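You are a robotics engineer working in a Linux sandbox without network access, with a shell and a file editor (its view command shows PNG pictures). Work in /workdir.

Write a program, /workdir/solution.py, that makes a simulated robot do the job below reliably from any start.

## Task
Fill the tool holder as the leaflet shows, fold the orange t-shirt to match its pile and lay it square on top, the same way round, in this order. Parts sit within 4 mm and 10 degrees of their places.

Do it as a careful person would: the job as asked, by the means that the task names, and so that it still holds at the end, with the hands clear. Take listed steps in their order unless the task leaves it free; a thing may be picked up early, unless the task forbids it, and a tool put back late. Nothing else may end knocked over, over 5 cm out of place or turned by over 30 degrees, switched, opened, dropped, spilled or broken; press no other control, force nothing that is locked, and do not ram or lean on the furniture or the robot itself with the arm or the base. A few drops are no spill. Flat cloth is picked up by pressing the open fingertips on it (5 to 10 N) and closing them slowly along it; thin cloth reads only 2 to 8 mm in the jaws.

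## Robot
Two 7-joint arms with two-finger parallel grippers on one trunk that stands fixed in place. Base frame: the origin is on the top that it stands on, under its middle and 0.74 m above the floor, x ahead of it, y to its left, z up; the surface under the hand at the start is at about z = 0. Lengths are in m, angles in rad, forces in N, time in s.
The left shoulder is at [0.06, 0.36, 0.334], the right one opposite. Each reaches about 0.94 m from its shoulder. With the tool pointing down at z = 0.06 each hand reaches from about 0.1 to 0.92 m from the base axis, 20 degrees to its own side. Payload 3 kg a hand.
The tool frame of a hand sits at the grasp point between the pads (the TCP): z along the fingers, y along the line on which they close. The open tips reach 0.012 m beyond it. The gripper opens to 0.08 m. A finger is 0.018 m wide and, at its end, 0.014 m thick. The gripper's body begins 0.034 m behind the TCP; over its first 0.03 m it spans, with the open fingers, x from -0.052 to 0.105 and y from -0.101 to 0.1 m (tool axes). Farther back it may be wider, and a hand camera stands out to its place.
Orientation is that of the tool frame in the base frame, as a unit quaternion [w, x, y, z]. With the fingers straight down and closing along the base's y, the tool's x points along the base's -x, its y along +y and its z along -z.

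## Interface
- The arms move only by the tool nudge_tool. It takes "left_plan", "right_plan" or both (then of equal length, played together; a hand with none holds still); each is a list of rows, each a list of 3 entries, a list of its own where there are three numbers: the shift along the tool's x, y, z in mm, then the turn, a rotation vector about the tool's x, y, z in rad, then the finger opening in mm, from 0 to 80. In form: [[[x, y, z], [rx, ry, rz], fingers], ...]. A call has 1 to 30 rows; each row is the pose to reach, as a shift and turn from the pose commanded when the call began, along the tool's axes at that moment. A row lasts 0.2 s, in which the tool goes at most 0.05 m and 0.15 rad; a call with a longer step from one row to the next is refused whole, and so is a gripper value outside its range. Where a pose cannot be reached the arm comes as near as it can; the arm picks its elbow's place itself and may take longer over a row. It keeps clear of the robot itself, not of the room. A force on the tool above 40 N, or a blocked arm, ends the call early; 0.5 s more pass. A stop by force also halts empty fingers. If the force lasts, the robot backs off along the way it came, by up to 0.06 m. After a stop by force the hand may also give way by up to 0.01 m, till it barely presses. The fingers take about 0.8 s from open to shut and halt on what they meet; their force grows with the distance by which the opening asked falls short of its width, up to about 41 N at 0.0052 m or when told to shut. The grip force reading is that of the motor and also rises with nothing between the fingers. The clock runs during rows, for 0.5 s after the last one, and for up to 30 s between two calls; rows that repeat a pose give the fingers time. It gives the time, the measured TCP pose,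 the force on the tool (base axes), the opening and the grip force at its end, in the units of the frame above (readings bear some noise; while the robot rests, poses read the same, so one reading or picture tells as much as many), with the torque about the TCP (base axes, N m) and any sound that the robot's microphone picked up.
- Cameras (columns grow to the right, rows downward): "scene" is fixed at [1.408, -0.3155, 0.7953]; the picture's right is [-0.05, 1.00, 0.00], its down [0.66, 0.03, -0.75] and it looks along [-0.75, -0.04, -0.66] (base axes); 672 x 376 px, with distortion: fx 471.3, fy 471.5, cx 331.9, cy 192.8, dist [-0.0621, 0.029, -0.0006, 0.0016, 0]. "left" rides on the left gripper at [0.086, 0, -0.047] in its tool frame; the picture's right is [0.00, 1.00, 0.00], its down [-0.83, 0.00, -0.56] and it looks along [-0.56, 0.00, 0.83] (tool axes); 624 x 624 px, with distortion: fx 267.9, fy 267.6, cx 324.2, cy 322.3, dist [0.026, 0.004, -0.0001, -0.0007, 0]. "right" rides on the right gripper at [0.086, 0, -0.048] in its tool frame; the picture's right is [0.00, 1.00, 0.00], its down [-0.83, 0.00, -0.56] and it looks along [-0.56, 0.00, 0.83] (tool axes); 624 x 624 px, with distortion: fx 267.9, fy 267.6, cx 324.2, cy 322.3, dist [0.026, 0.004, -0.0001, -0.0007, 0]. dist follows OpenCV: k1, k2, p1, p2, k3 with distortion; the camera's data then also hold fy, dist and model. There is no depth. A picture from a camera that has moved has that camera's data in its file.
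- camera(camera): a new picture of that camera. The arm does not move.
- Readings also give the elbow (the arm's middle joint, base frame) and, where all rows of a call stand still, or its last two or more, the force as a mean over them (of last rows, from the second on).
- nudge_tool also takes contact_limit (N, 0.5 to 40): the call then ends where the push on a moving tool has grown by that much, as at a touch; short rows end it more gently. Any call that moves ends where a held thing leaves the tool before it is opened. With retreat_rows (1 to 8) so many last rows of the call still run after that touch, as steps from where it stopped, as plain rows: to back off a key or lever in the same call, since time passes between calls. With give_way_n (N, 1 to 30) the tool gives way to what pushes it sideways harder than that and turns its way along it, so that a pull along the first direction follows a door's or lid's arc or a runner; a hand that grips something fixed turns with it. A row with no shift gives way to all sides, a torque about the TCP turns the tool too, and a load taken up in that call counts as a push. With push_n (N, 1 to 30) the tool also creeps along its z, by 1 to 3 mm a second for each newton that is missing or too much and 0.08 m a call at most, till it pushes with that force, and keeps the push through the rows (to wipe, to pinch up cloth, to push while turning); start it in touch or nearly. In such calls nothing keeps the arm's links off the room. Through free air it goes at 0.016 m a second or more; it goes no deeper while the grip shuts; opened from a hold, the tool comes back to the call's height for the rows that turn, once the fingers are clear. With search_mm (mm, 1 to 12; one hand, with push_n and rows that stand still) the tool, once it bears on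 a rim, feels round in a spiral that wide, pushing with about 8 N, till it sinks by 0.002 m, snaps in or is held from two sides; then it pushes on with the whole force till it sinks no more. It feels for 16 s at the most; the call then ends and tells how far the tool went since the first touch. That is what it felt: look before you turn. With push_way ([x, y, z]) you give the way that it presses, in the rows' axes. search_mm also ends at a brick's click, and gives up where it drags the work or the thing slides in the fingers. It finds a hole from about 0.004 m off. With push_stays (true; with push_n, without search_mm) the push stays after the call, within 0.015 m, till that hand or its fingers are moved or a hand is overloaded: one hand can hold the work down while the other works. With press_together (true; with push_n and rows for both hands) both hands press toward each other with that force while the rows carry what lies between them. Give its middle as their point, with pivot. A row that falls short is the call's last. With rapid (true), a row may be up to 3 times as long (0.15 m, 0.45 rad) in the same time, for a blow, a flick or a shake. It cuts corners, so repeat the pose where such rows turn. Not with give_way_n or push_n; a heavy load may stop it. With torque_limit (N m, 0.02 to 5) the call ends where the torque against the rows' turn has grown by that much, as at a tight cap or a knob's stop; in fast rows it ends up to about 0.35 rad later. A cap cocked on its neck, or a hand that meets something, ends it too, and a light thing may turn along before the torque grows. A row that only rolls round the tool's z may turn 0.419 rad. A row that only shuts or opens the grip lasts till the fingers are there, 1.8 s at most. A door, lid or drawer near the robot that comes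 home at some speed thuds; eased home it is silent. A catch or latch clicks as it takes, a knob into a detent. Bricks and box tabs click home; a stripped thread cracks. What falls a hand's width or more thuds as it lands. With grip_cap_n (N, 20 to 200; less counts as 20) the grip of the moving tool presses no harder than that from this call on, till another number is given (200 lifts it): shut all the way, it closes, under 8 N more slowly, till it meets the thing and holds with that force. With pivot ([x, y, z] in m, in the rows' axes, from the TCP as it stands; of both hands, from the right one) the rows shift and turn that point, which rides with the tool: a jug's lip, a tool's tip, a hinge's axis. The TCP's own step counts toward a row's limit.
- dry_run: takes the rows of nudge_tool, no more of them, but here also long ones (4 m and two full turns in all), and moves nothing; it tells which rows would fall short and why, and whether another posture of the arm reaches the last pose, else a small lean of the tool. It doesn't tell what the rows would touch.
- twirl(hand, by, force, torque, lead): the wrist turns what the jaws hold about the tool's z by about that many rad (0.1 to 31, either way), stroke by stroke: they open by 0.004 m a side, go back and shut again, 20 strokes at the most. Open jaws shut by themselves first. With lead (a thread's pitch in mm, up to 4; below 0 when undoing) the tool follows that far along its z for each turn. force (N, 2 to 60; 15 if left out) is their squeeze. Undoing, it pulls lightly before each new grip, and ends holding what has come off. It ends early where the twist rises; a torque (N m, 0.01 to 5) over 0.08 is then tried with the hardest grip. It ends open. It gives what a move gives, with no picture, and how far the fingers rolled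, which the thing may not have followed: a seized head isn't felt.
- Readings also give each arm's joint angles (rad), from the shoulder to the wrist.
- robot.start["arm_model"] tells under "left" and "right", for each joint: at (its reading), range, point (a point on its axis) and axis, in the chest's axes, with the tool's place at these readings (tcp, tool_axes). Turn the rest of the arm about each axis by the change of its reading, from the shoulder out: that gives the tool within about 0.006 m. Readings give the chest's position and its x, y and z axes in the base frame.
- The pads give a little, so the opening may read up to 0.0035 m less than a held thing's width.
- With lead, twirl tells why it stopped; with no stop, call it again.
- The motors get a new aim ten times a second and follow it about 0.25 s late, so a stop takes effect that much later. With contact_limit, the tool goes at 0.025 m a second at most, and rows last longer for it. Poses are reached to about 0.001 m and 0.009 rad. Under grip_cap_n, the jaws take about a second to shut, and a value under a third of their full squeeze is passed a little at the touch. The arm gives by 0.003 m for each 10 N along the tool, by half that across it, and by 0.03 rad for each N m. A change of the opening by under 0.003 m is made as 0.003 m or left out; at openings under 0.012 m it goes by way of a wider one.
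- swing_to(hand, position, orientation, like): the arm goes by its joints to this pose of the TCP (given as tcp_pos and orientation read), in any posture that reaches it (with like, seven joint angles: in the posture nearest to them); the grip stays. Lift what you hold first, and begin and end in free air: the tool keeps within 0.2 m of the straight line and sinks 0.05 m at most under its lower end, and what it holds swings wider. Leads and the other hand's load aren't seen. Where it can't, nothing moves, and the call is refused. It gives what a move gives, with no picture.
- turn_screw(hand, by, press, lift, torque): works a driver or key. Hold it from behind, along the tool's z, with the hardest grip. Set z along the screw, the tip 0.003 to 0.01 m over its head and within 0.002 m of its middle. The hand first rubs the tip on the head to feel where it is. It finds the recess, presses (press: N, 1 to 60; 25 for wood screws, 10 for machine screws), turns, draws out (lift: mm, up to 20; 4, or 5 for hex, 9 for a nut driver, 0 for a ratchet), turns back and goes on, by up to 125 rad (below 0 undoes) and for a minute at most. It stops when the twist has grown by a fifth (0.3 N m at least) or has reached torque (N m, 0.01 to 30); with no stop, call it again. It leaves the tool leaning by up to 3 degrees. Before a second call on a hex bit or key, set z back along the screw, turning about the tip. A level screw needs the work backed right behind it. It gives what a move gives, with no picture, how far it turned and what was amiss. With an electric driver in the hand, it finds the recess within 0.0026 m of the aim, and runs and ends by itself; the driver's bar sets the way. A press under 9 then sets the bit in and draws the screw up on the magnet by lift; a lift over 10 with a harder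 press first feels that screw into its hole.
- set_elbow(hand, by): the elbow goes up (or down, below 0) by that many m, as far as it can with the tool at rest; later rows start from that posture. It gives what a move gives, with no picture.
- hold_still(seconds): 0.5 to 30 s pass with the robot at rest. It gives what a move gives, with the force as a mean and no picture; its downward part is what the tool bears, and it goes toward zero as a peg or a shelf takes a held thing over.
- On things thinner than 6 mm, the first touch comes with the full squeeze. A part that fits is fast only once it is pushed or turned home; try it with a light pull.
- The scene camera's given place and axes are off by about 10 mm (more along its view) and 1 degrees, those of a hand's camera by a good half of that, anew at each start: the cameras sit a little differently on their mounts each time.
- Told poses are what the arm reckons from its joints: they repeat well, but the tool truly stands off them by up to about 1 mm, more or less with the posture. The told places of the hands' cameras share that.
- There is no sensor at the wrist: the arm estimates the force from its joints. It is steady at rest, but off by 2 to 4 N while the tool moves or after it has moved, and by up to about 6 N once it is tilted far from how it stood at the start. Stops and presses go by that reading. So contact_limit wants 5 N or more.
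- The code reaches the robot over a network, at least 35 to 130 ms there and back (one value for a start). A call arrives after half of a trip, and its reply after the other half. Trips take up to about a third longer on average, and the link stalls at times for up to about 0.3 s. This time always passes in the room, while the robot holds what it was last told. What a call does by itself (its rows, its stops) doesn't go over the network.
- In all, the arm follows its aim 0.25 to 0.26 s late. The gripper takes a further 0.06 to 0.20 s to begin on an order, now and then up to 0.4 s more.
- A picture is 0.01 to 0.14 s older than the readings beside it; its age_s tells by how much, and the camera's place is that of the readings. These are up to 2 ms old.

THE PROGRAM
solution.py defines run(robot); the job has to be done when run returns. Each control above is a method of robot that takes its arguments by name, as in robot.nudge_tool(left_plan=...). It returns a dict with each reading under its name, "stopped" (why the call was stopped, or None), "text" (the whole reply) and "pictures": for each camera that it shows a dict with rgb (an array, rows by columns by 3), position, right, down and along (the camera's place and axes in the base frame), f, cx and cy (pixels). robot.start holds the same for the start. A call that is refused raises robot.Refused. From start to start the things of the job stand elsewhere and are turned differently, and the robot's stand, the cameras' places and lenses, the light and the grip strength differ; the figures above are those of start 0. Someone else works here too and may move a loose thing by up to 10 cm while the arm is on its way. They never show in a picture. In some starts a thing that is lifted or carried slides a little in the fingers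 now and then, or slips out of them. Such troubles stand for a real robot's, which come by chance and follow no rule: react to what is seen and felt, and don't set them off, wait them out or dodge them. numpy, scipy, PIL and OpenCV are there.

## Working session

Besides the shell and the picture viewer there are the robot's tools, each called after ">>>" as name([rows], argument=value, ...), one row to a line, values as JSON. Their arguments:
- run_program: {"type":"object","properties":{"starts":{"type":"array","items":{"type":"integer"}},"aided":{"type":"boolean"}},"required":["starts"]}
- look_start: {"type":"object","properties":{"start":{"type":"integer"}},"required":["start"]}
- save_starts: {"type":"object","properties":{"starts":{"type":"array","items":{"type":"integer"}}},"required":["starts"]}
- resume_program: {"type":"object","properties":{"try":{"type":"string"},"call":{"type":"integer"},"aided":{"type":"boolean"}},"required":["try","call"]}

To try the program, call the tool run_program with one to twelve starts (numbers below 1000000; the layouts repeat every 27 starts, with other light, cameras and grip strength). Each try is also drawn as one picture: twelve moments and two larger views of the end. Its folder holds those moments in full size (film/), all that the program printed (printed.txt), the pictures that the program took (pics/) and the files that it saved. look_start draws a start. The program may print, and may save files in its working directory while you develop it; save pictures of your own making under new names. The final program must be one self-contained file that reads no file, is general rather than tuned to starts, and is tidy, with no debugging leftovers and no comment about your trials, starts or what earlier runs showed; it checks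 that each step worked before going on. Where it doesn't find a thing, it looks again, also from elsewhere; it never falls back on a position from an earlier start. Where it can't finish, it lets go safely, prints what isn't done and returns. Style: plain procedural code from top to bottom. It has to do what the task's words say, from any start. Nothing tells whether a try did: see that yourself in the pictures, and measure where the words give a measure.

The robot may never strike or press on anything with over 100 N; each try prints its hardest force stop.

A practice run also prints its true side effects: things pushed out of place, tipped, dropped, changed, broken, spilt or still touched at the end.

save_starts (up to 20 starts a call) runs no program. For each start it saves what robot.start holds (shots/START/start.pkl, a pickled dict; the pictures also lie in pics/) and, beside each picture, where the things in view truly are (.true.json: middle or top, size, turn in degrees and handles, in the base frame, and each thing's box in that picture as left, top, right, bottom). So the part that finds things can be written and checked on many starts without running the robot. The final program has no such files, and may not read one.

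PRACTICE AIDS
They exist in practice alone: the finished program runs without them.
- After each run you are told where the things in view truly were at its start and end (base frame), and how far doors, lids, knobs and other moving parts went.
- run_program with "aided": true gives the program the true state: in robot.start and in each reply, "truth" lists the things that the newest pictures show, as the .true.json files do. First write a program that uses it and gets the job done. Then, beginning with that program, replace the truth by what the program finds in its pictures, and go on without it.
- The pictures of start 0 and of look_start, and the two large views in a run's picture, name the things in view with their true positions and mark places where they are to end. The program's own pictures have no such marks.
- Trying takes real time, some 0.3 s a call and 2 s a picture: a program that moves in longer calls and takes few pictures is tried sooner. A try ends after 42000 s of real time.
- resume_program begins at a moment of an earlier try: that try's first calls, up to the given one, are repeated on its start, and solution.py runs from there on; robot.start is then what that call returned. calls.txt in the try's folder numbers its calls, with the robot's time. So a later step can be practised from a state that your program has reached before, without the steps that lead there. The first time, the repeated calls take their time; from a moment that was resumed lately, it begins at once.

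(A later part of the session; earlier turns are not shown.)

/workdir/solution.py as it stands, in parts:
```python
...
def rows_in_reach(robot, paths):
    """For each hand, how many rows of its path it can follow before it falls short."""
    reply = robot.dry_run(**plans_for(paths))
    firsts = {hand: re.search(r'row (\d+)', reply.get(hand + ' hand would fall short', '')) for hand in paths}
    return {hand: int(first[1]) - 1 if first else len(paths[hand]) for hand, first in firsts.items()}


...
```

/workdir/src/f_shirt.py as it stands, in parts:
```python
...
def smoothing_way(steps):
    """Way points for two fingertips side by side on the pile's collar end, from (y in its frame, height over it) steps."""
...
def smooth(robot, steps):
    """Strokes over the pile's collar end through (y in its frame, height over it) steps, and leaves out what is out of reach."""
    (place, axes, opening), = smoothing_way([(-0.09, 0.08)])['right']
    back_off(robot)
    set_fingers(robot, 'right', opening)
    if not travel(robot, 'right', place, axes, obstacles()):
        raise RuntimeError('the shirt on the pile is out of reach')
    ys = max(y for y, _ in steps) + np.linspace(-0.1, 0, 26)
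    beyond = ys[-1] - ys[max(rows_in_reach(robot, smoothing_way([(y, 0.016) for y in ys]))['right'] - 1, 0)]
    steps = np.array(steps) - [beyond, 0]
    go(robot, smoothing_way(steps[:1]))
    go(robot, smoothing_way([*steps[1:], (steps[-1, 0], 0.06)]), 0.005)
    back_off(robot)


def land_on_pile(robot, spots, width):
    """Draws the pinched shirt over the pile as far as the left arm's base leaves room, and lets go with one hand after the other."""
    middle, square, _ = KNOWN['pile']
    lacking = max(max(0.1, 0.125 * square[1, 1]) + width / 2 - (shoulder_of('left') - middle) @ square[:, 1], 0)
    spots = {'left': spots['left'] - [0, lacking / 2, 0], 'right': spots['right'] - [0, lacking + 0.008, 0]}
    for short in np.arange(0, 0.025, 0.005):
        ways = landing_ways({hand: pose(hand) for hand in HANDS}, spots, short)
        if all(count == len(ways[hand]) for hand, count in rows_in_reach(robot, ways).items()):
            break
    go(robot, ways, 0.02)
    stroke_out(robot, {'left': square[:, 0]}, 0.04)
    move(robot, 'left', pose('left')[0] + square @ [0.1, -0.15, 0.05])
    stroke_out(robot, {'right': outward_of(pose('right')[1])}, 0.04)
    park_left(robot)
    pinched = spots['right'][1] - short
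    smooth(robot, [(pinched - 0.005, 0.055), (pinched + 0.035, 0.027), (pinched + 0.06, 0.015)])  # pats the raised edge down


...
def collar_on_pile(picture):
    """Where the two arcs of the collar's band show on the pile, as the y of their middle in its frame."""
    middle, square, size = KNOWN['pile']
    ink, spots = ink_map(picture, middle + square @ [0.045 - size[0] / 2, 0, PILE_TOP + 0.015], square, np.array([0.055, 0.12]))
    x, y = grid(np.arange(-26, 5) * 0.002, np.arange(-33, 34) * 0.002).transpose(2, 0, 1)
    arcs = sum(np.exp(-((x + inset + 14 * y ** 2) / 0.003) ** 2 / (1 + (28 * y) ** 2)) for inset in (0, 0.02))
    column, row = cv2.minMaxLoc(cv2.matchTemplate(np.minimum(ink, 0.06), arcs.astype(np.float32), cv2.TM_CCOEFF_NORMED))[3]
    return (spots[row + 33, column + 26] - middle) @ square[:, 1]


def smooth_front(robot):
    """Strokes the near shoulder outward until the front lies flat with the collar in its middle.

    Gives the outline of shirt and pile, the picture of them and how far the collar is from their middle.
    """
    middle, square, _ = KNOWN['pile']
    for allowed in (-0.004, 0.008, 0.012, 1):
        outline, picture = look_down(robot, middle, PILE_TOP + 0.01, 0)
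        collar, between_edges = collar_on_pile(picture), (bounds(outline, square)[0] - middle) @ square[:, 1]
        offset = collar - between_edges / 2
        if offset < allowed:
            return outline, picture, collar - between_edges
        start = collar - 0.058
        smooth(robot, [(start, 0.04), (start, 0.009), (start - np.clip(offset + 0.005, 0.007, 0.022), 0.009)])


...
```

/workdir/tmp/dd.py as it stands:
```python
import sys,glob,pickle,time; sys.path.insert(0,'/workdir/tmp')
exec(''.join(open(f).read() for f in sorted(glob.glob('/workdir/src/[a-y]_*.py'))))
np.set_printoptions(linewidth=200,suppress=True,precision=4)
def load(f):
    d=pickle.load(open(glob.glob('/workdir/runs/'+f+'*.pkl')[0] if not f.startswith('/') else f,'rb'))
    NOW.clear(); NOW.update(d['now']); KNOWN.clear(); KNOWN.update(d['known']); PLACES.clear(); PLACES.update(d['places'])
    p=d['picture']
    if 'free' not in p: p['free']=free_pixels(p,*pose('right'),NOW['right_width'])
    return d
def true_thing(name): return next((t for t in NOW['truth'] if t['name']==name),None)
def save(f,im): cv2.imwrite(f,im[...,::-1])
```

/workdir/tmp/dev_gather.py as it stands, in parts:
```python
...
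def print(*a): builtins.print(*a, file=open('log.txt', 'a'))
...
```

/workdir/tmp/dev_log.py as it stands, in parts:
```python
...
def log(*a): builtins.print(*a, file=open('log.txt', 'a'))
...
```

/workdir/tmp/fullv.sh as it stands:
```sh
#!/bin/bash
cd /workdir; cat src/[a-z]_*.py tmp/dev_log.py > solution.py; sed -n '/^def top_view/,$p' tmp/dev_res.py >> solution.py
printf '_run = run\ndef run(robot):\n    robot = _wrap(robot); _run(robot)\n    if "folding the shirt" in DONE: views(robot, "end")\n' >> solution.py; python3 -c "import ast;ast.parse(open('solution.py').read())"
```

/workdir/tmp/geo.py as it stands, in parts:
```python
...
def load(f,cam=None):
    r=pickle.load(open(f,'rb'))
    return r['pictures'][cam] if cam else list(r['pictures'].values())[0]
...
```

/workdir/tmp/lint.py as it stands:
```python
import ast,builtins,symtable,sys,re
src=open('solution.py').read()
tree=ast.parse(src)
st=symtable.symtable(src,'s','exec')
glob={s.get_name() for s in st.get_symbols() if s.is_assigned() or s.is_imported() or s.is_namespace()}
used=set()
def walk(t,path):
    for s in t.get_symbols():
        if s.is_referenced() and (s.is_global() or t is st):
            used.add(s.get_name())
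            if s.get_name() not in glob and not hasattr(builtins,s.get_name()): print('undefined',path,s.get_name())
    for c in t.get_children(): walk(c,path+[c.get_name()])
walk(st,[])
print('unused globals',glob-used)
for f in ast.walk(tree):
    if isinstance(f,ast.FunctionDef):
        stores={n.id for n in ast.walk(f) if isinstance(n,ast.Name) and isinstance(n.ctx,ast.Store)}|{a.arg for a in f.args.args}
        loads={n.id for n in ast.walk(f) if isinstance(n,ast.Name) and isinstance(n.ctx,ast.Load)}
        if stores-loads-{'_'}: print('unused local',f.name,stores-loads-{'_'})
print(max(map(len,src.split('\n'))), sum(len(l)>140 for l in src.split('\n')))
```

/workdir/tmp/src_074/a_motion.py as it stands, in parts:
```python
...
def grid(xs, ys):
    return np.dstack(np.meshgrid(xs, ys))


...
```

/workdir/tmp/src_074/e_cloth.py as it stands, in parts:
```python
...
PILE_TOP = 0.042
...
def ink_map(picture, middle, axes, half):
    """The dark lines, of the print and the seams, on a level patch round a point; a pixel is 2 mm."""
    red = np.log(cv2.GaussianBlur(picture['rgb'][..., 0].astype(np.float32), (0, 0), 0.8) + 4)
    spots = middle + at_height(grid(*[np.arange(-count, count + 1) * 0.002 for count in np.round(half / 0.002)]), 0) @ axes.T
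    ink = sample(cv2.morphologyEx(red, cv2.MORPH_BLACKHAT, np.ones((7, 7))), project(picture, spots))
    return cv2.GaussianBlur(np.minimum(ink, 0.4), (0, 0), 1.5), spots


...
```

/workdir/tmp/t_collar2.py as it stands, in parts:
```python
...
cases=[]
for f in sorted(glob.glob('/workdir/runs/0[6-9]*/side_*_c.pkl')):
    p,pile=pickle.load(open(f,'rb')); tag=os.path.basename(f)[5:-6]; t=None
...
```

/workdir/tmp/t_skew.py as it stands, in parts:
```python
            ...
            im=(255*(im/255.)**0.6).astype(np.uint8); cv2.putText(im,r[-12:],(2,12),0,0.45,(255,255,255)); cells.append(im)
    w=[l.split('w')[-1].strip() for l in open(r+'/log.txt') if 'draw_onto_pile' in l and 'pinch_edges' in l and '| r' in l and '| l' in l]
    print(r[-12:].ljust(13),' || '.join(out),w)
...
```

View /workdir/tmp/o.png

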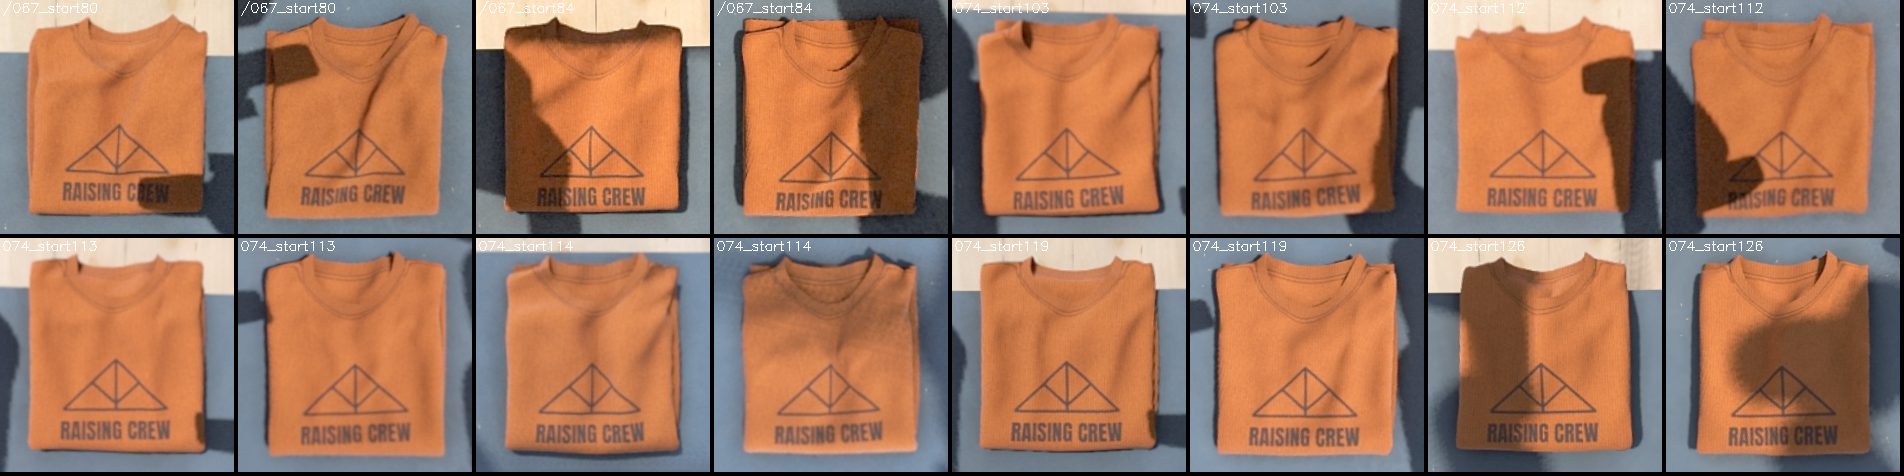

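```bash
cd /workdir; grep -B1 "out of reach" runs/09[2-8]*/log.txt | cut -c1-260; cd tmp; cat > t_collar3.py <<'EOF'
import os, ast
from sv import *
cases=[]
for f in sorted(glob.glob('/workdir/runs/0[6-9]*/side_*_c.pkl')):
    p,pile=pickle.load(open(f,'rb')); tag=os.path.basename(f)[5:-6]; t=None
    for l in open(os.path.dirname(f)+'/log.txt'):
        if l.startswith('TRUTH '+tag+' '): t=ast.literal_eval(l[l.index('{'):])
    if t: cases.append((f.split('/')[-2]+' '+tag,p,pile,t['neck']))
for r in sorted(glob.glob('/workdir/runs/08[7-9]*')+glob.glob('/workdir/runs/09*')):
    last=None
    for l in open(r+'/log.txt'):
        if ' PHOTO ' in l: last=int(l.split()[2])
        if l.startswith('TRUTH look'):
            d=pickle.load(open(r+'/%02d_look_down.pkl'%last,'rb')); cases.append((r[-12:],d['picture'],d['known']['pile'],ast.literal_eval(l[l.index('{'):])['neck']))
print(len(cases))
maps=[]
for name,p,(m,sq,size),neck in cases:
    ink,spots=ink_map(p,m+sq@[0.045-size[0]/2,0,PILE_TOP+0.015],sq,np.array([0.06,0.12])); maps.append((ink,(spots-m)@sq,neck))
res=[]
for cap,bend,sig,n,T in product((0.04,0.06),(11,12.5,14),(0.003,0.004),(26,29),(0.005,0.03,0.05,0.07)):
    x,y=grid(np.arange(-n,5)*0.002,np.arange(-35,36)*0.002).transpose(2,0,1)
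    arcs=sum(np.exp(-((x+inset+bend*y**2)/sig)**2/(1+(2*bend*y)**2)) for inset in (0,0.02)).astype(np.float32)
    e=[]
    for ink,loc,neck in maps:
        M=cv2.matchTemplate(np.minimum(ink,cap),arcs,cv2.TM_CCOEFF_NORMED).max(1)
        e.append(np.average(loc[35:-35,0,1],weights=np.exp((M-M.max())/T))-neck[1])
    res.append((np.std(e),np.mean(e),np.abs(e).max(),cap,bend,sig,n,T))
res=np.array(res); print(res[np.argsort(res[:,0])[:12]]); print(res[(res[:,3]==0.06)&(res[:,4]==14)&(res[:,5]==0.003)&(res[:,6]==26)])
EOF
python3 t_collar3.py
```

```text
runs/092_start80/log.txt-61 603.4 draw_onto_pile:1350>land_on_pile:1335>pat_edge:1320>go:1079 | r [0.0793, 0.216, 0.072] F[2.6, 0.1, 1.5] w0.0508
runs/092_start80/log.txt:      text ["right hand out of reach, approached as far as the arm can: row 16 (row 16: the arm would meet the robot's body; short by 0.005 m and 0.0 rad)"]
--
runs/096_start119/log.txt-44 624.6 draw_onto_pile:1355>land_on_pile:1340>smooth:1321>go:1079 | r [0.0951, 0.2184, 0.0724] F[-0.6, -1.5, 1.2] w0.0398
runs/096_start119/log.txt:      text ["right hand out of reach, approached as far as the arm can: row 17 (row 17: the arm would meet the robot's body; short by 0.004 m and 0.0 rad)"]
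--
runs/097_start126/log.txt-25 598.5 draw_onto_pile:1355>land_on_pile:1340>smooth:1321>go:1079 | r [0.0846, 0.2177, 0.0723] F[3.0, 0.9, 0.4] w0.0634
runs/097_start126/log.txt:      text ["right hand out of reach, approached as far as the arm can: row 17 (row 17: the arm would meet the robot's body; short by 0.004 m and 0.0 rad)"]
41
[[ 0.0026  0.0025  0.0066  0.04   12.5     0.003  26.      0.05  ]
 [ 0.0026  0.0023  0.0064  0.06   12.5     0.003  26.      0.03  ]
 [ 0.0026  0.0027  0.0066  0.04   12.5     0.004  26.      0.05  ]
 [ 0.0027  0.0025  0.0064  0.06   12.5     0.004  26.      0.03  ]
 [ 0.0027  0.0026  0.0074  0.06   14.      0.004  26.      0.03  ]
 [ 0.0027  0.0025  0.0068  0.06   12.5     0.004  26.      0.05  ]
 [ 0.0027  0.0026  0.0063  0.04   12.5     0.003  26.      0.03  ]
 [ 0.0027  0.0022  0.0067  0.06   12.5     0.003  26.      0.05  ]
 [ 0.0027  0.0023  0.0074  0.06   14.      0.003  26.      0.03  ]
 [ 0.0027  0.0026  0.0073  0.06   14.      0.004  26.      0.05  ]
 [ 0.0027  0.0028  0.007   0.04   12.5     0.004  26.      0.03  ]
 [ 0.0027  0.0022  0.0063  0.04   12.5     0.003  29.      0.03  ]]
[[ 0.0032  0.002   0.0095  0.06   14.      0.003  26.      0.005 ]
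 [ 0.0027  0.0023  0.0074  0.06   14.      0.003  26.      0.03  ]
 [ 0.0028  0.0023  0.0073  0.06   14.      0.003  26.      0.05  ]
 [ 0.0033  0.0019  0.0072  0.06   14.      0.003  26.      0.07  ]]
```

```bash
cd /workdir; python3 - <<'EOF'
f='src/f_shirt.py'; s=open(f).read()
def rep(a,b):
    global s
    assert s.count(a)==1,a
    s=s.replace(a,b)
a=s.index("    ink, spots = ink_map(picture, middle + square @ [0.045"); b=s.index('def smooth_front')
s=s[:a]+'''    ink, spots = ink_map(picture, middle + square @ [0.045 - size[0] / 2, 0, PILE_TOP + 0.015], square, np.array([0.06, 0.12]))
    x, y = grid(np.arange(-26, 5) * 0.002, np.arange(-35, 36) * 0.002).transpose(2, 0, 1)
    arcs = sum(np.exp(-((x + inset + 12.5 * y ** 2) / 0.003) ** 2 / (1 + (25 * y) ** 2)) for inset in (0, 0.02))
    likeness = cv2.matchTemplate(np.minimum(ink, 0.05), arcs.astype(np.float32), cv2.TM_CCOEFF_NORMED).max(1)
    return np.average((spots[35:-35, 0] - middle) @ square[:, 1], weights=np.exp(likeness / 0.04))


'''+s[b:]
rep('''    ys = max(y for y, _ in steps) + np.linspace(-0.1, 0, 26)
    beyond = ys[-1] - ys[max(rows_in_reach(robot, smoothing_way([(y, 0.016) for y in ys]))['right'] - 1, 0)]
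    steps = np.array(steps) - [beyond, 0]
''','''    ys = max(y for y, _ in steps) + np.linspace(-0.07, 0, 15)
    reached = rows_in_reach(robot, smoothing_way(product(ys, (0.016, 0.06))))['right'] // 2
    steps = np.array(steps) - [ys[-1] - ys[max(reached - 1, 0)], 0]
''')
rep('"""Strokes over the pile\'s collar end through (y in its frame, height over it) steps, and leaves out what is out of reach."""',
    '"""Strokes over the pile\'s collar end through (y in its frame, height over it) steps, set back as far as the reach demands."""')
rep("[0, lacking / 2, 0], 'right': spots['right'] - [0, lacking + 0.008, 0]","[0, 0.7 * lacking, 0], 'right': spots['right'] - [0, lacking + 0.003, 0]")
open(f,'w').write(s)
EOF
cat src/[a-z]_*.py > solution.py; python3 tmp/lint.py; bash tmp/fullv.sh; python3 -c "
for s in (130,131,134,135,141,146,153,157,161,138,144,150): print(s,s%27,end='; ')"
```

```text
unused globals {'run'}
148 7
130 22; 131 23; 134 26; 135 0; 141 6; 146 11; 153 18; 157 22; 161 26; 138 3; 144 9; 150 15; 
```

>>> run_program(starts=[130,131,134,135,141,146,153,136,139,144,150,152])

```text
start 130: the program ran to its end; ended at 593 s after 374 calls; force stops 0; side effects: none; picture: runs/099_start130/film.png
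truly, at the start (base frame, m): chalk reel middle [0.919, -0.308, 0.016], turned 129.0 degrees; pocket tape middle [0.848, -0.377, 0.015], turned 134.0 degrees; plumb bob middle [0.801, -0.303, 0.013], turned 134.0 degrees; white crayon middle [0.754, -0.245, 0.009], turned 127.0 degrees; black crayon middle [0.744, -0.176, 0.009], turned 147.0 degrees; chalk flask middle [0.923, -0.422, 0.051], turned 128.0 degrees; orange t-shirt middle [0.453, -0.155, 0.002], its own corners (two of the hem, then the upper outer ends) [[0.508, 0.158, 0.002], [0.766, -0.1, 0.003], [0.558, -0.439, 0.003], [0.169, -0.051, 0.003]], the middle of its top edge [0.295, -0.313, 0.002], 100% lying open; tool holder leaflet middle [0.559, -0.674, 0.133], turned 139.0 degrees
truly, at the end (base frame, m): chalk reel middle [0.801, -0.461, 0.053], turned 136.0 degrees; pocket tape middle [0.721, -0.383, 0.052], turned 41.0 degrees; plumb bob middle [0.704, -0.476, 0.049], turned 0.0 degrees; white crayon middle [0.775, -0.548, 0.064], turned 6.0 degrees; black crayon middle [0.742, -0.516, 0.064], turned -10.0 degrees; chalk flask middle [0.661, -0.436, 0.059], turned 83.0 degrees; orange t-shirt middle [0.164, 0.157, 0.053], its own corners (two of the hem, then the upper outer ends) [[0.119, 0.051, 0.054], [0.074, 0.088, 0.053], [0.117, 0.181, 0.05], [0.115, 0.153, 0.063]], the middle of its top edge [0.096, 0.065, 0.05], 27% lying open; folded orange t-shirt middle [0.162, 0.154, 0.031], turned 145.0 degrees; folded orange t-shirt middle [0.169, 0.147, 0.01], turned 142.0 degrees
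The holder is filled and the shirt lies folded on its pile.

start 131: the program ran to its end; ended at 553 s after 346 calls; force stops 0; side effects: none; picture: runs/099_start131/film.png
truly, at the start (base frame, m): chalk reel middle [0.914, -0.352, 0.016], turned 143.0 degrees; pocket tape middle [0.794, -0.385, 0.015], turned 137.0 degrees; plumb bob middle [0.749, -0.32, 0.013], turned 134.0 degrees; white crayon middle [0.696, -0.306, 0.009], turned 139.0 degrees; black crayon middle [0.703, -0.211, 0.009], turned 132.0 degrees; chalk flask middle [0.85, -0.455, 0.051], turned 147.0 degrees; orange t-shirt middle [0.418, -0.19, 0.002], its own corners (two of the hem, then the upper outer ends) [[0.473, 0.122, 0.002], [0.73, -0.136, 0.003], [0.522, -0.474, 0.003], [0.134, -0.086, 0.003]], the middle of its top edge [0.259, -0.349, 0.002], 100% lying open; tool holder leaflet middle [0.563, -0.742, 0.133], turned 136.0 degrees
truly, at the end (base frame, m): chalk reel middle [0.765, -0.497, 0.053], turned 135.0 degrees; pocket tape middle [0.686, -0.417, 0.052], turned 30.0 degrees; plumb bob middle [0.667, -0.512, 0.049], turned 1.0 degrees; white crayon middle [0.739, -0.583, 0.064], turned -3.0 degrees; black crayon middle [0.706, -0.551, 0.064], turned -3.0 degrees; chalk flask middle [0.626, -0.471, 0.059], turned 136.0 degrees; orange t-shirt middle [0.22, 0.18, 0.053], its own corners (two of the hem, then the upper outer ends) [[0.14, 0.092, 0.057], [0.117, 0.141, 0.052], [0.181, 0.246, 0.051], [0.169, 0.201, 0.06]], the middle of its top edge [0.128, 0.113, 0.052], 27% lying open; folded orange t-shirt middle [0.217, 0.175, 0.031], turned 125.0 degrees; folded orange t-shirt middle [0.216, 0.178, 0.01], turned 122.0 degrees
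The holder is filled and the shirt lies folded on its pile.

start 134: the program ran to its end; ended at 608 s after 361 calls; force stops 0; side effects: none; picture: runs/099_start134/film.png
truly, at the start (base frame, m): chalk reel middle [0.9, -0.321, 0.016], turned 135.0 degrees; pocket tape middle [0.841, -0.413, 0.015], turned 124.0 degrees; plumb bob middle [0.755, -0.328, 0.013], turned 142.0 degrees; white crayon middle [0.726, -0.279, 0.009], turned 142.0 degrees; black crayon middle [0.653, -0.243, 0.009], turned 140.0 degrees; chalk flask middle [0.899, -0.452, 0.051], turned 115.0 degrees; orange t-shirt middle [0.418, -0.19, 0.002], its own corners (two of the hem, then the upper outer ends) [[0.473, 0.122, 0.002], [0.73, -0.136, 0.003], [0.522, -0.474, 0.003], [0.134, -0.086, 0.003]], the middle of its top edge [0.259, -0.349, 0.002], 100% lying open
truly, at the end (base frame, m): chalk reel middle [0.765, -0.496, 0.053], turned 134.0 degrees; pocket tape middle [0.687, -0.417, 0.052], turned -147.0 degrees; plumb bob middle [0.667, -0.513, 0.049], turned 0.0 degrees; white crayon middle [0.739, -0.584, 0.064], turned -3.0 degrees; black crayon middle [0.706, -0.55, 0.064], turned -3.0 degrees; chalk flask middle [0.625, -0.471, 0.059], turned 69.0 degrees; orange t-shirt middle [0.162, 0.166, 0.053], its own corners (two of the hem, then the upper outer ends) [[0.075, 0.089, 0.058], [0.06, 0.149, 0.05], [0.147, 0.136, 0.047], [0.125, 0.172, 0.051]], the middle of its top edge [0.055, 0.12, 0.05], 28% lying open; folded orange t-shirt middle [0.157, 0.169, 0.031], turned 116.0 degrees; folded orange t-shirt middle [0.161, 0.167, 0.01], turned 113.0 degrees
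The holder is filled and the shirt lies folded on its pile.

start 135: the program ran to its end; ended at 558 s after 346 calls; force stops 0; side effects: none; picture: runs/099_start135/film.png
truly, at the start (base frame, m): chalk reel middle [0.889, -0.318, 0.016], turned 146.0 degrees; pocket tape middle [0.819, -0.397, 0.015], turned 154.0 degrees; plumb bob middle [0.751, -0.326, 0.013], turned 144.0 degrees; white crayon middle [0.712, -0.28, 0.009], turned 130.0 degrees; black crayon middle [0.705, -0.201, 0.009], turned 123.0 degrees; chalk flask middle [0.895, -0.466, 0.051], turned 118.0 degrees; orange t-shirt middle [0.418, -0.19, 0.002], its own corners (two of the hem, then the upper outer ends) [[0.473, 0.122, 0.002], [0.73, -0.136, 0.003], [0.522, -0.474, 0.003], [0.134, -0.086, 0.003]], the middle of its top edge [0.26, -0.349, 0.002], 100% lying open; tool holder leaflet middle [0.633, -0.743, 0.133], turned 149.0 degrees
truly, at the end (base frame, m): chalk reel middle [0.765, -0.496, 0.053], turned 135.0 degrees; pocket tape middle [0.685, -0.417, 0.052], turned 173.0 degrees; plumb bob middle [0.67, -0.513, 0.049], turned 0.0 degrees; white crayon middle [0.739, -0.584, 0.064], turned -3.0 degrees; black crayon middle [0.706, -0.55, 0.064], turned -3.0 degrees; chalk flask middle [0.625, -0.471, 0.059], turned 84.0 degrees; orange t-shirt middle [0.209, 0.218, 0.053], its own corners (two of the hem, then the upper outer ends) [[0.149, 0.115, 0.05], [0.106, 0.165, 0.057], [0.149, 0.277, 0.053], [0.157, 0.222, 0.062]], the middle of its top edge [0.13, 0.136, 0.049], 27% lying open; folded orange t-shirt middle [0.205, 0.213, 0.031], turned 135.0 degrees; folded orange t-shirt middle [0.209, 0.213, 0.01], turned 133.0 degrees
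The holder is filled and the shirt lies folded on its pile.

start 141: the program ran to its end; ended at 616 s after 373 calls; force stops 0; side effects: none; picture: runs/099_start141/film.png
truly, at the start (base frame, m): chalk reel middle [0.949, -0.332, 0.016], turned 126.0 degrees; pocket tape middle [0.844, -0.376, 0.015], turned 126.0 degrees; plumb bob middle [0.795, -0.298, 0.013], turned 125.0 degrees; white crayon middle [0.74, -0.251, 0.009], turned 135.0 degrees; black crayon middle [0.676, -0.253, 0.009], turned 134.0 degrees; chalk flask middle [0.918, -0.465, 0.051], turned 134.0 degrees; orange t-shirt middle [0.453, -0.155, 0.002], its own corners (two of the hem, then the upper outer ends) [[0.508, 0.158, 0.002], [0.766, -0.1, 0.003], [0.558, -0.439, 0.003], [0.169, -0.051, 0.003]], the middle of its top edge [0.295, -0.313, 0.002], 100% lying open; tool holder leaflet middle [0.66, -0.696, 0.133], turned 141.0 degrees
truly, at the end (base frame, m): chalk reel middle [0.801, -0.46, 0.053], turned 136.0 degrees; pocket tape middle [0.721, -0.382, 0.052], turned -71.0 degrees; plumb bob middle [0.703, -0.478, 0.049], turned 0.0 degrees; white crayon middle [0.775, -0.548, 0.064], turned -3.0 degrees; black crayon middle [0.742, -0.515, 0.064], turned -11.0 degrees; chalk flask middle [0.662, -0.435, 0.059], turned 83.0 degrees; orange t-shirt middle [0.163, 0.153, 0.053], its own corners (two of the hem, then the upper outer ends) [[0.111, 0.044, 0.058], [0.063, 0.094, 0.057], [0.129, 0.122, 0.049], [0.148, 0.128, 0.046]], the middle of its top edge [0.094, 0.064, 0.052], 27% lying open; folded orange t-shirt middle [0.158, 0.155, 0.031], turned 144.0 degrees; folded orange t-shirt middle [0.165, 0.148, 0.01], turned 142.0 degrees
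The holder is filled and the shirt lies folded on its pile.

start 146: the program ran to its end; ended at 177 s after 103 calls; force stops 0; side effects: ck bob on the floor; picture: runs/099_start146/film.png
truly, at the start (base frame, m): chalk reel middle [0.9, -0.365, 0.016], turned 123.0 degrees; pocket tape middle [0.798, -0.385, 0.015], turned 141.0 degrees; plumb bob middle [0.785, -0.292, 0.013], turned 140.0 degrees; white crayon middle [0.729, -0.274, 0.009], turned 132.0 degrees; black crayon middle [0.624, -0.295, 0.009], turned 116.0 degrees; chalk flask middle [0.878, -0.486, 0.051], turned 130.0 degrees; orange t-shirt middle [0.418, -0.19, 0.002], its own corners (two of the hem, then the upper outer ends) [[0.473, 0.122, 0.002], [0.73, -0.136, 0.003], [0.522, -0.474, 0.003], [0.134, -0.086, 0.003]], the middle of its top edge [0.26, -0.349, 0.002], 100% lying open
truly, at the end (base frame, m): chalk reel middle [0.9, -0.365, 0.016], turned 123.0 degrees; pocket tape middle [0.798, -0.385, 0.015], turned 141.0 degrees; plumb bob middle [1.077, -0.392, -0.727], turned -166.0 degrees; white crayon middle [0.739, -0.583, 0.064], turned -18.0 degrees; black crayon middle [0.706, -0.551, 0.064], turned -11.0 degrees; chalk flask middle [0.878, -0.486, 0.051], turned 130.0 degrees; orange t-shirt middle [0.418, -0.19, 0.002], its own corners (two of the hem, then the upper outer ends) [[0.473, 0.122, 0.002], [0.73, -0.136, 0.003], [0.522, -0.474, 0.003], [0.134, -0.086, 0.003]], the middle of its top edge [0.26, -0.349, 0.002], 100% lying open; folded orange t-shirt middle [0.176, 0.186, 0.031], turned 120.0 degrees; folded orange t-shirt middle [0.178, 0.186, 0.01], turned 117.0 degrees; tool holder leaflet middle [0.545, -0.769, 0.133], turned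 147.0 degrees
Stopped: the plumb bob was not found. Not done: plumb bob, chalk flask, chalk reel, pocket tape, folding the shirt, laying it on the pile.

start 153: the program ran to its end; ended at 656 s after 404 calls; force stops 0; side effects: none; picture: runs/099_start153/film.png
truly, at the start (base frame, m): chalk reel middle [0.895, -0.32, 0.016], turned 125.0 degrees; pocket tape middle [0.823, -0.41, 0.015], turned 141.0 degrees; plumb bob middle [0.766, -0.347, 0.013], turned 135.0 degrees; white crayon middle [0.736, -0.306, 0.009], turned 142.0 degrees; black crayon middle [0.704, -0.221, 0.009], turned 107.0 degrees; chalk flask middle [0.907, -0.448, 0.051], turned 128.0 degrees; orange t-shirt middle [0.418, -0.19, 0.002], its own corners (two of the hem, then the upper outer ends) [[0.473, 0.122, 0.002], [0.73, -0.136, 0.003], [0.522, -0.474, 0.003], [0.134, -0.086, 0.003]], the middle of its top edge [0.26, -0.349, 0.002], 100% lying open
truly, at the end (base frame, m): chalk reel middle [0.765, -0.496, 0.053], turned 135.0 degrees; pocket tape middle [0.686, -0.417, 0.052], turned 150.0 degrees; plumb bob middle [0.667, -0.512, 0.049], turned 0.0 degrees; white crayon middle [0.739, -0.583, 0.064], turned -19.0 degrees; black crayon middle [0.706, -0.55, 0.064], turned -11.0 degrees; chalk flask middle [0.627, -0.471, 0.059], turned 54.0 degrees; orange t-shirt middle [0.158, 0.169, 0.053], its own corners (two of the hem, then the upper outer ends) [[0.066, 0.102, 0.05], [0.053, 0.163, 0.053], [0.12, 0.197, 0.05], [0.11, 0.196, 0.055]], the middle of its top edge [0.049, 0.124, 0.049], 27% lying open; folded orange t-shirt middle [0.156, 0.168, 0.031], turned 115.0 degrees; folded orange t-shirt middle [0.16, 0.165, 0.01], turned 112.0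 degrees
The holder is filled and the shirt lies folded on its pile.

start 136: the program ran to its end; ended at 588 s after 368 calls; force stops 0; side effects: none; picture: runs/099_start136/film.png
truly, at the start (base frame, m): chalk reel middle [0.921, -0.351, 0.016], turned 121.0 degrees; pocket tape middle [0.82, -0.408, 0.015], turned 146.0 degrees; plumb bob middle [0.765, -0.315, 0.013], turned 134.0 degrees; white crayon middle [0.716, -0.287, 0.009], turned 134.0 degrees; black crayon middle [0.665, -0.279, 0.009], turned 128.0 degrees; chalk flask middle [0.887, -0.477, 0.051], turned 122.0 degrees; orange t-shirt middle [0.418, -0.19, 0.002], its own corners (two of the hem, then the upper outer ends) [[0.473, 0.122, 0.002], [0.73, -0.136, 0.003], [0.522, -0.474, 0.003], [0.134, -0.086, 0.003]], the middle of its top edge [0.26, -0.349, 0.002], 100% lying open; tool holder leaflet middle [0.605, -0.711, 0.133], turned 139.0 degrees
truly, at the end (base frame, m): chalk reel middle [0.766, -0.496, 0.053], turned 136.0 degrees; pocket tape middle [0.687, -0.418, 0.052], turned 168.0 degrees; plumb bob middle [0.669, -0.513, 0.049], turned -42.0 degrees; white crayon middle [0.739, -0.584, 0.064], turned -4.0 degrees; black crayon middle [0.706, -0.551, 0.064], turned -3.0 degrees; chalk flask middle [0.626, -0.469, 0.059], turned 92.0 degrees; orange t-shirt middle [0.172, 0.156, 0.052], its own corners (two of the hem, then the upper outer ends) [[0.093, 0.067, 0.05], [0.052, 0.139, 0.053], [0.145, 0.18, 0.046], [0.123, 0.179, 0.054]], the middle of its top edge [0.073, 0.099, 0.05], 28% lying open; folded orange t-shirt middle [0.169, 0.154, 0.031], turned 123.0 degrees; folded orange t-shirt middle [0.169, 0.156, 0.01], turned 121.0 degrees
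The holder is filled and the shirt lies folded on its pile.

start 139: the program ran to its end; ended at 588 s after 367 calls; force stops 0; side effects: none; picture: runs/099_start139/film.png
truly, at the start (base frame, m): chalk reel middle [0.917, -0.369, 0.016], turned 139.0 degrees; pocket tape middle [0.826, -0.398, 0.015], turned 112.0 degrees; plumb bob middle [0.774, -0.309, 0.013], turned 143.0 degrees; white crayon middle [0.713, -0.285, 0.009], turned 137.0 degrees; black crayon middle [0.685, -0.227, 0.009], turned 123.0 degrees; chalk flask middle [0.882, -0.496, 0.051], turned 157.0 degrees; orange t-shirt middle [0.418, -0.19, 0.002], its own corners (two of the hem, then the upper outer ends) [[0.473, 0.122, 0.002], [0.73, -0.136, 0.003], [0.522, -0.474, 0.003], [0.134, -0.086, 0.003]], the middle of its top edge [0.259, -0.349, 0.002], 100% lying open; tool holder leaflet middle [0.477, -0.733, 0.133], turned 142.0 degrees
truly, at the end (base frame, m): chalk reel middle [0.765, -0.496, 0.053], turned 135.0 degrees; pocket tape middle [0.686, -0.418, 0.052], turned -9.0 degrees; plumb bob middle [0.668, -0.512, 0.048], turned -30.0 degrees; white crayon middle [0.739, -0.583, 0.064], turned -3.0 degrees; black crayon middle [0.706, -0.55, 0.064], turned -4.0 degrees; chalk flask middle [0.625, -0.47, 0.059], turned 145.0 degrees; orange t-shirt middle [0.177, 0.157, 0.053], its own corners (two of the hem, then the upper outer ends) [[0.087, 0.087, 0.058], [0.063, 0.151, 0.052], [0.168, 0.213, 0.051], [0.186, 0.115, 0.05]], the middle of its top edge [0.07, 0.114, 0.05], 28% lying open; folded orange t-shirt middle [0.173, 0.157, 0.031], turned 114.0 degrees; folded orange t-shirt middle [0.179, 0.153, 0.01], turned 111.0 degrees
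The holder is filled and the shirt lies folded on its pile.

start 144: the program ran to its end; ended at 551 s after 347 calls; force stops 0; side effects: none; picture: runs/099_start144/film.png
truly, at the start (base frame, m): chalk reel middle [0.866, -0.313, 0.016], turned 130.0 degrees; pocket tape middle [0.817, -0.407, 0.015], turned 144.0 degrees; plumb bob middle [0.759, -0.342, 0.013], turned 129.0 degrees; white crayon middle [0.686, -0.307, 0.009], turned 131.0 degrees; black crayon middle [0.668, -0.237, 0.009], turned 139.0 degrees; chalk flask middle [0.885, -0.483, 0.051], turned 151.0 degrees; orange t-shirt middle [0.418, -0.19, 0.002], its own corners (two of the hem, then the upper outer ends) [[0.473, 0.122, 0.002], [0.73, -0.136, 0.003], [0.522, -0.474, 0.003], [0.134, -0.086, 0.003]], the middle of its top edge [0.259, -0.349, 0.002], 100% lying open; tool holder leaflet middle [0.567, -0.733, 0.133], turned 127.0 degrees
truly, at the end (base frame, m): chalk reel middle [0.765, -0.497, 0.053], turned 136.0 degrees; pocket tape middle [0.685, -0.418, 0.052], turned 48.0 degrees; plumb bob middle [0.668, -0.511, 0.049], turned -30.0 degrees; white crayon middle [0.739, -0.584, 0.064], turned -3.0 degrees; black crayon middle [0.705, -0.55, 0.064], turned -4.0 degrees; chalk flask middle [0.625, -0.471, 0.059], turned 125.0 degrees; orange t-shirt middle [0.168, 0.146, 0.053], its own corners (two of the hem, then the upper outer ends) [[0.138, 0.03, 0.051], [0.082, 0.068, 0.055], [0.106, 0.191, 0.051], [0.117, 0.137, 0.063]], the middle of its top edge [0.107, 0.046, 0.051], 28% lying open; folded orange t-shirt middle [0.168, 0.142, 0.031], turned 150.0 degrees; folded orange t-shirt middle [0.176, 0.136, 0.01], turned 147.0 degrees
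The holder is filled and the shirt lies folded on its pile.

start 150: the program ran to its end; ended at 647 s after 411 calls; force stops 0; side effects: none; picture: runs/099_start150/film.png
truly, at the start (base frame, m): chalk reel middle [0.901, -0.333, 0.016], turned 120.0 degrees; pocket tape middle [0.806, -0.365, 0.015], turned 140.0 degrees; plumb bob middle [0.75, -0.329, 0.013], turned 131.0 degrees; white crayon middle [0.727, -0.279, 0.009], turned 128.0 degrees; black crayon middle [0.621, -0.283, 0.009], turned 127.0 degrees; chalk flask middle [0.867, -0.431, 0.051], turned 115.0 degrees; orange t-shirt middle [0.418, -0.19, 0.002], its own corners (two of the hem, then the upper outer ends) [[0.473, 0.122, 0.002], [0.73, -0.136, 0.003], [0.522, -0.474, 0.003], [0.134, -0.086, 0.003]], the middle of its top edge [0.259, -0.349, 0.002], 100% lying open; tool holder leaflet middle [0.541, -0.692, 0.133], turned 139.0 degrees
truly, at the end (base frame, m): chalk reel middle [0.765, -0.496, 0.053], turned 136.0 degrees; pocket tape middle [0.686, -0.417, 0.052], turned 32.0 degrees; plumb bob middle [0.669, -0.511, 0.049], turned -42.0 degrees; white crayon middle [0.74, -0.584, 0.064], turned -19.0 degrees; black crayon middle [0.706, -0.55, 0.064], turned -3.0 degrees; chalk flask middle [0.626, -0.471, 0.059], turned 98.0 degrees; orange t-shirt middle [0.197, 0.145, 0.053], its own corners (two of the hem, then the upper outer ends) [[0.149, 0.035, 0.057], [0.108, 0.084, 0.053], [0.191, 0.114, 0.047], [0.149, 0.145, 0.061]], the middle of its top edge [0.118, 0.057, 0.05], 27% lying open; folded orange t-shirt middle [0.192, 0.143, 0.031], turned 138.0 degrees; folded orange t-shirt middle [0.196, 0.14, 0.01], turned 136.0 degrees
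The holder is filled and the shirt lies folded on its pile.

start 152: the program ran to its end; ended at 565 s after 343 calls; force stops 0; side effects: none; picture: runs/099_start152/film.png
truly, at the start (base frame, m): chalk reel middle [0.902, -0.355, 0.016], turned 135.0 degrees; pocket tape middle [0.807, -0.401, 0.015], turned 124.0 degrees; plumb bob middle [0.761, -0.337, 0.013], turned 121.0 degrees; white crayon middle [0.692, -0.195, 0.009], turned 135.0 degrees; black crayon middle [0.705, -0.292, 0.009], turned 111.0 degrees; chalk flask middle [0.869, -0.452, 0.051], turned 156.0 degrees; orange t-shirt middle [0.418, -0.19, 0.002], its own corners (two of the hem, then the upper outer ends) [[0.473, 0.122, 0.002], [0.73, -0.136, 0.003], [0.522, -0.474, 0.003], [0.134, -0.086, 0.003]], the middle of its top edge [0.259, -0.349, 0.002], 100% lying open; tool holder leaflet middle [0.586, -0.729, 0.133], turned 131.0 degrees
truly, at the end (base frame, m): chalk reel middle [0.766, -0.496, 0.053], turned 135.0 degrees; pocket tape middle [0.687, -0.417, 0.052], turned -91.0 degrees; plumb bob middle [0.669, -0.511, 0.049], turned -44.0 degrees; white crayon middle [0.74, -0.584, 0.064], turned -19.0 degrees; black crayon middle [0.706, -0.55, 0.064], turned -11.0 degrees; chalk flask middle [0.627, -0.47, 0.059], turned 130.0 degrees; orange t-shirt middle [0.206, 0.149, 0.053], its own corners (two of the hem, then the upper outer ends) [[0.113, 0.073, 0.05], [0.092, 0.137, 0.052], [0.176, 0.198, 0.052], [0.22, 0.105, 0.052]], the middle of its top edge [0.104, 0.104, 0.049], 27% lying open; folded orange t-shirt middle [0.201, 0.154, 0.031], turned 115.0 degrees; folded orange t-shirt middle [0.207, 0.149, 0.01], turned 113.0 degrees
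The holder is filled and the shirt lies folded on its pile.
```

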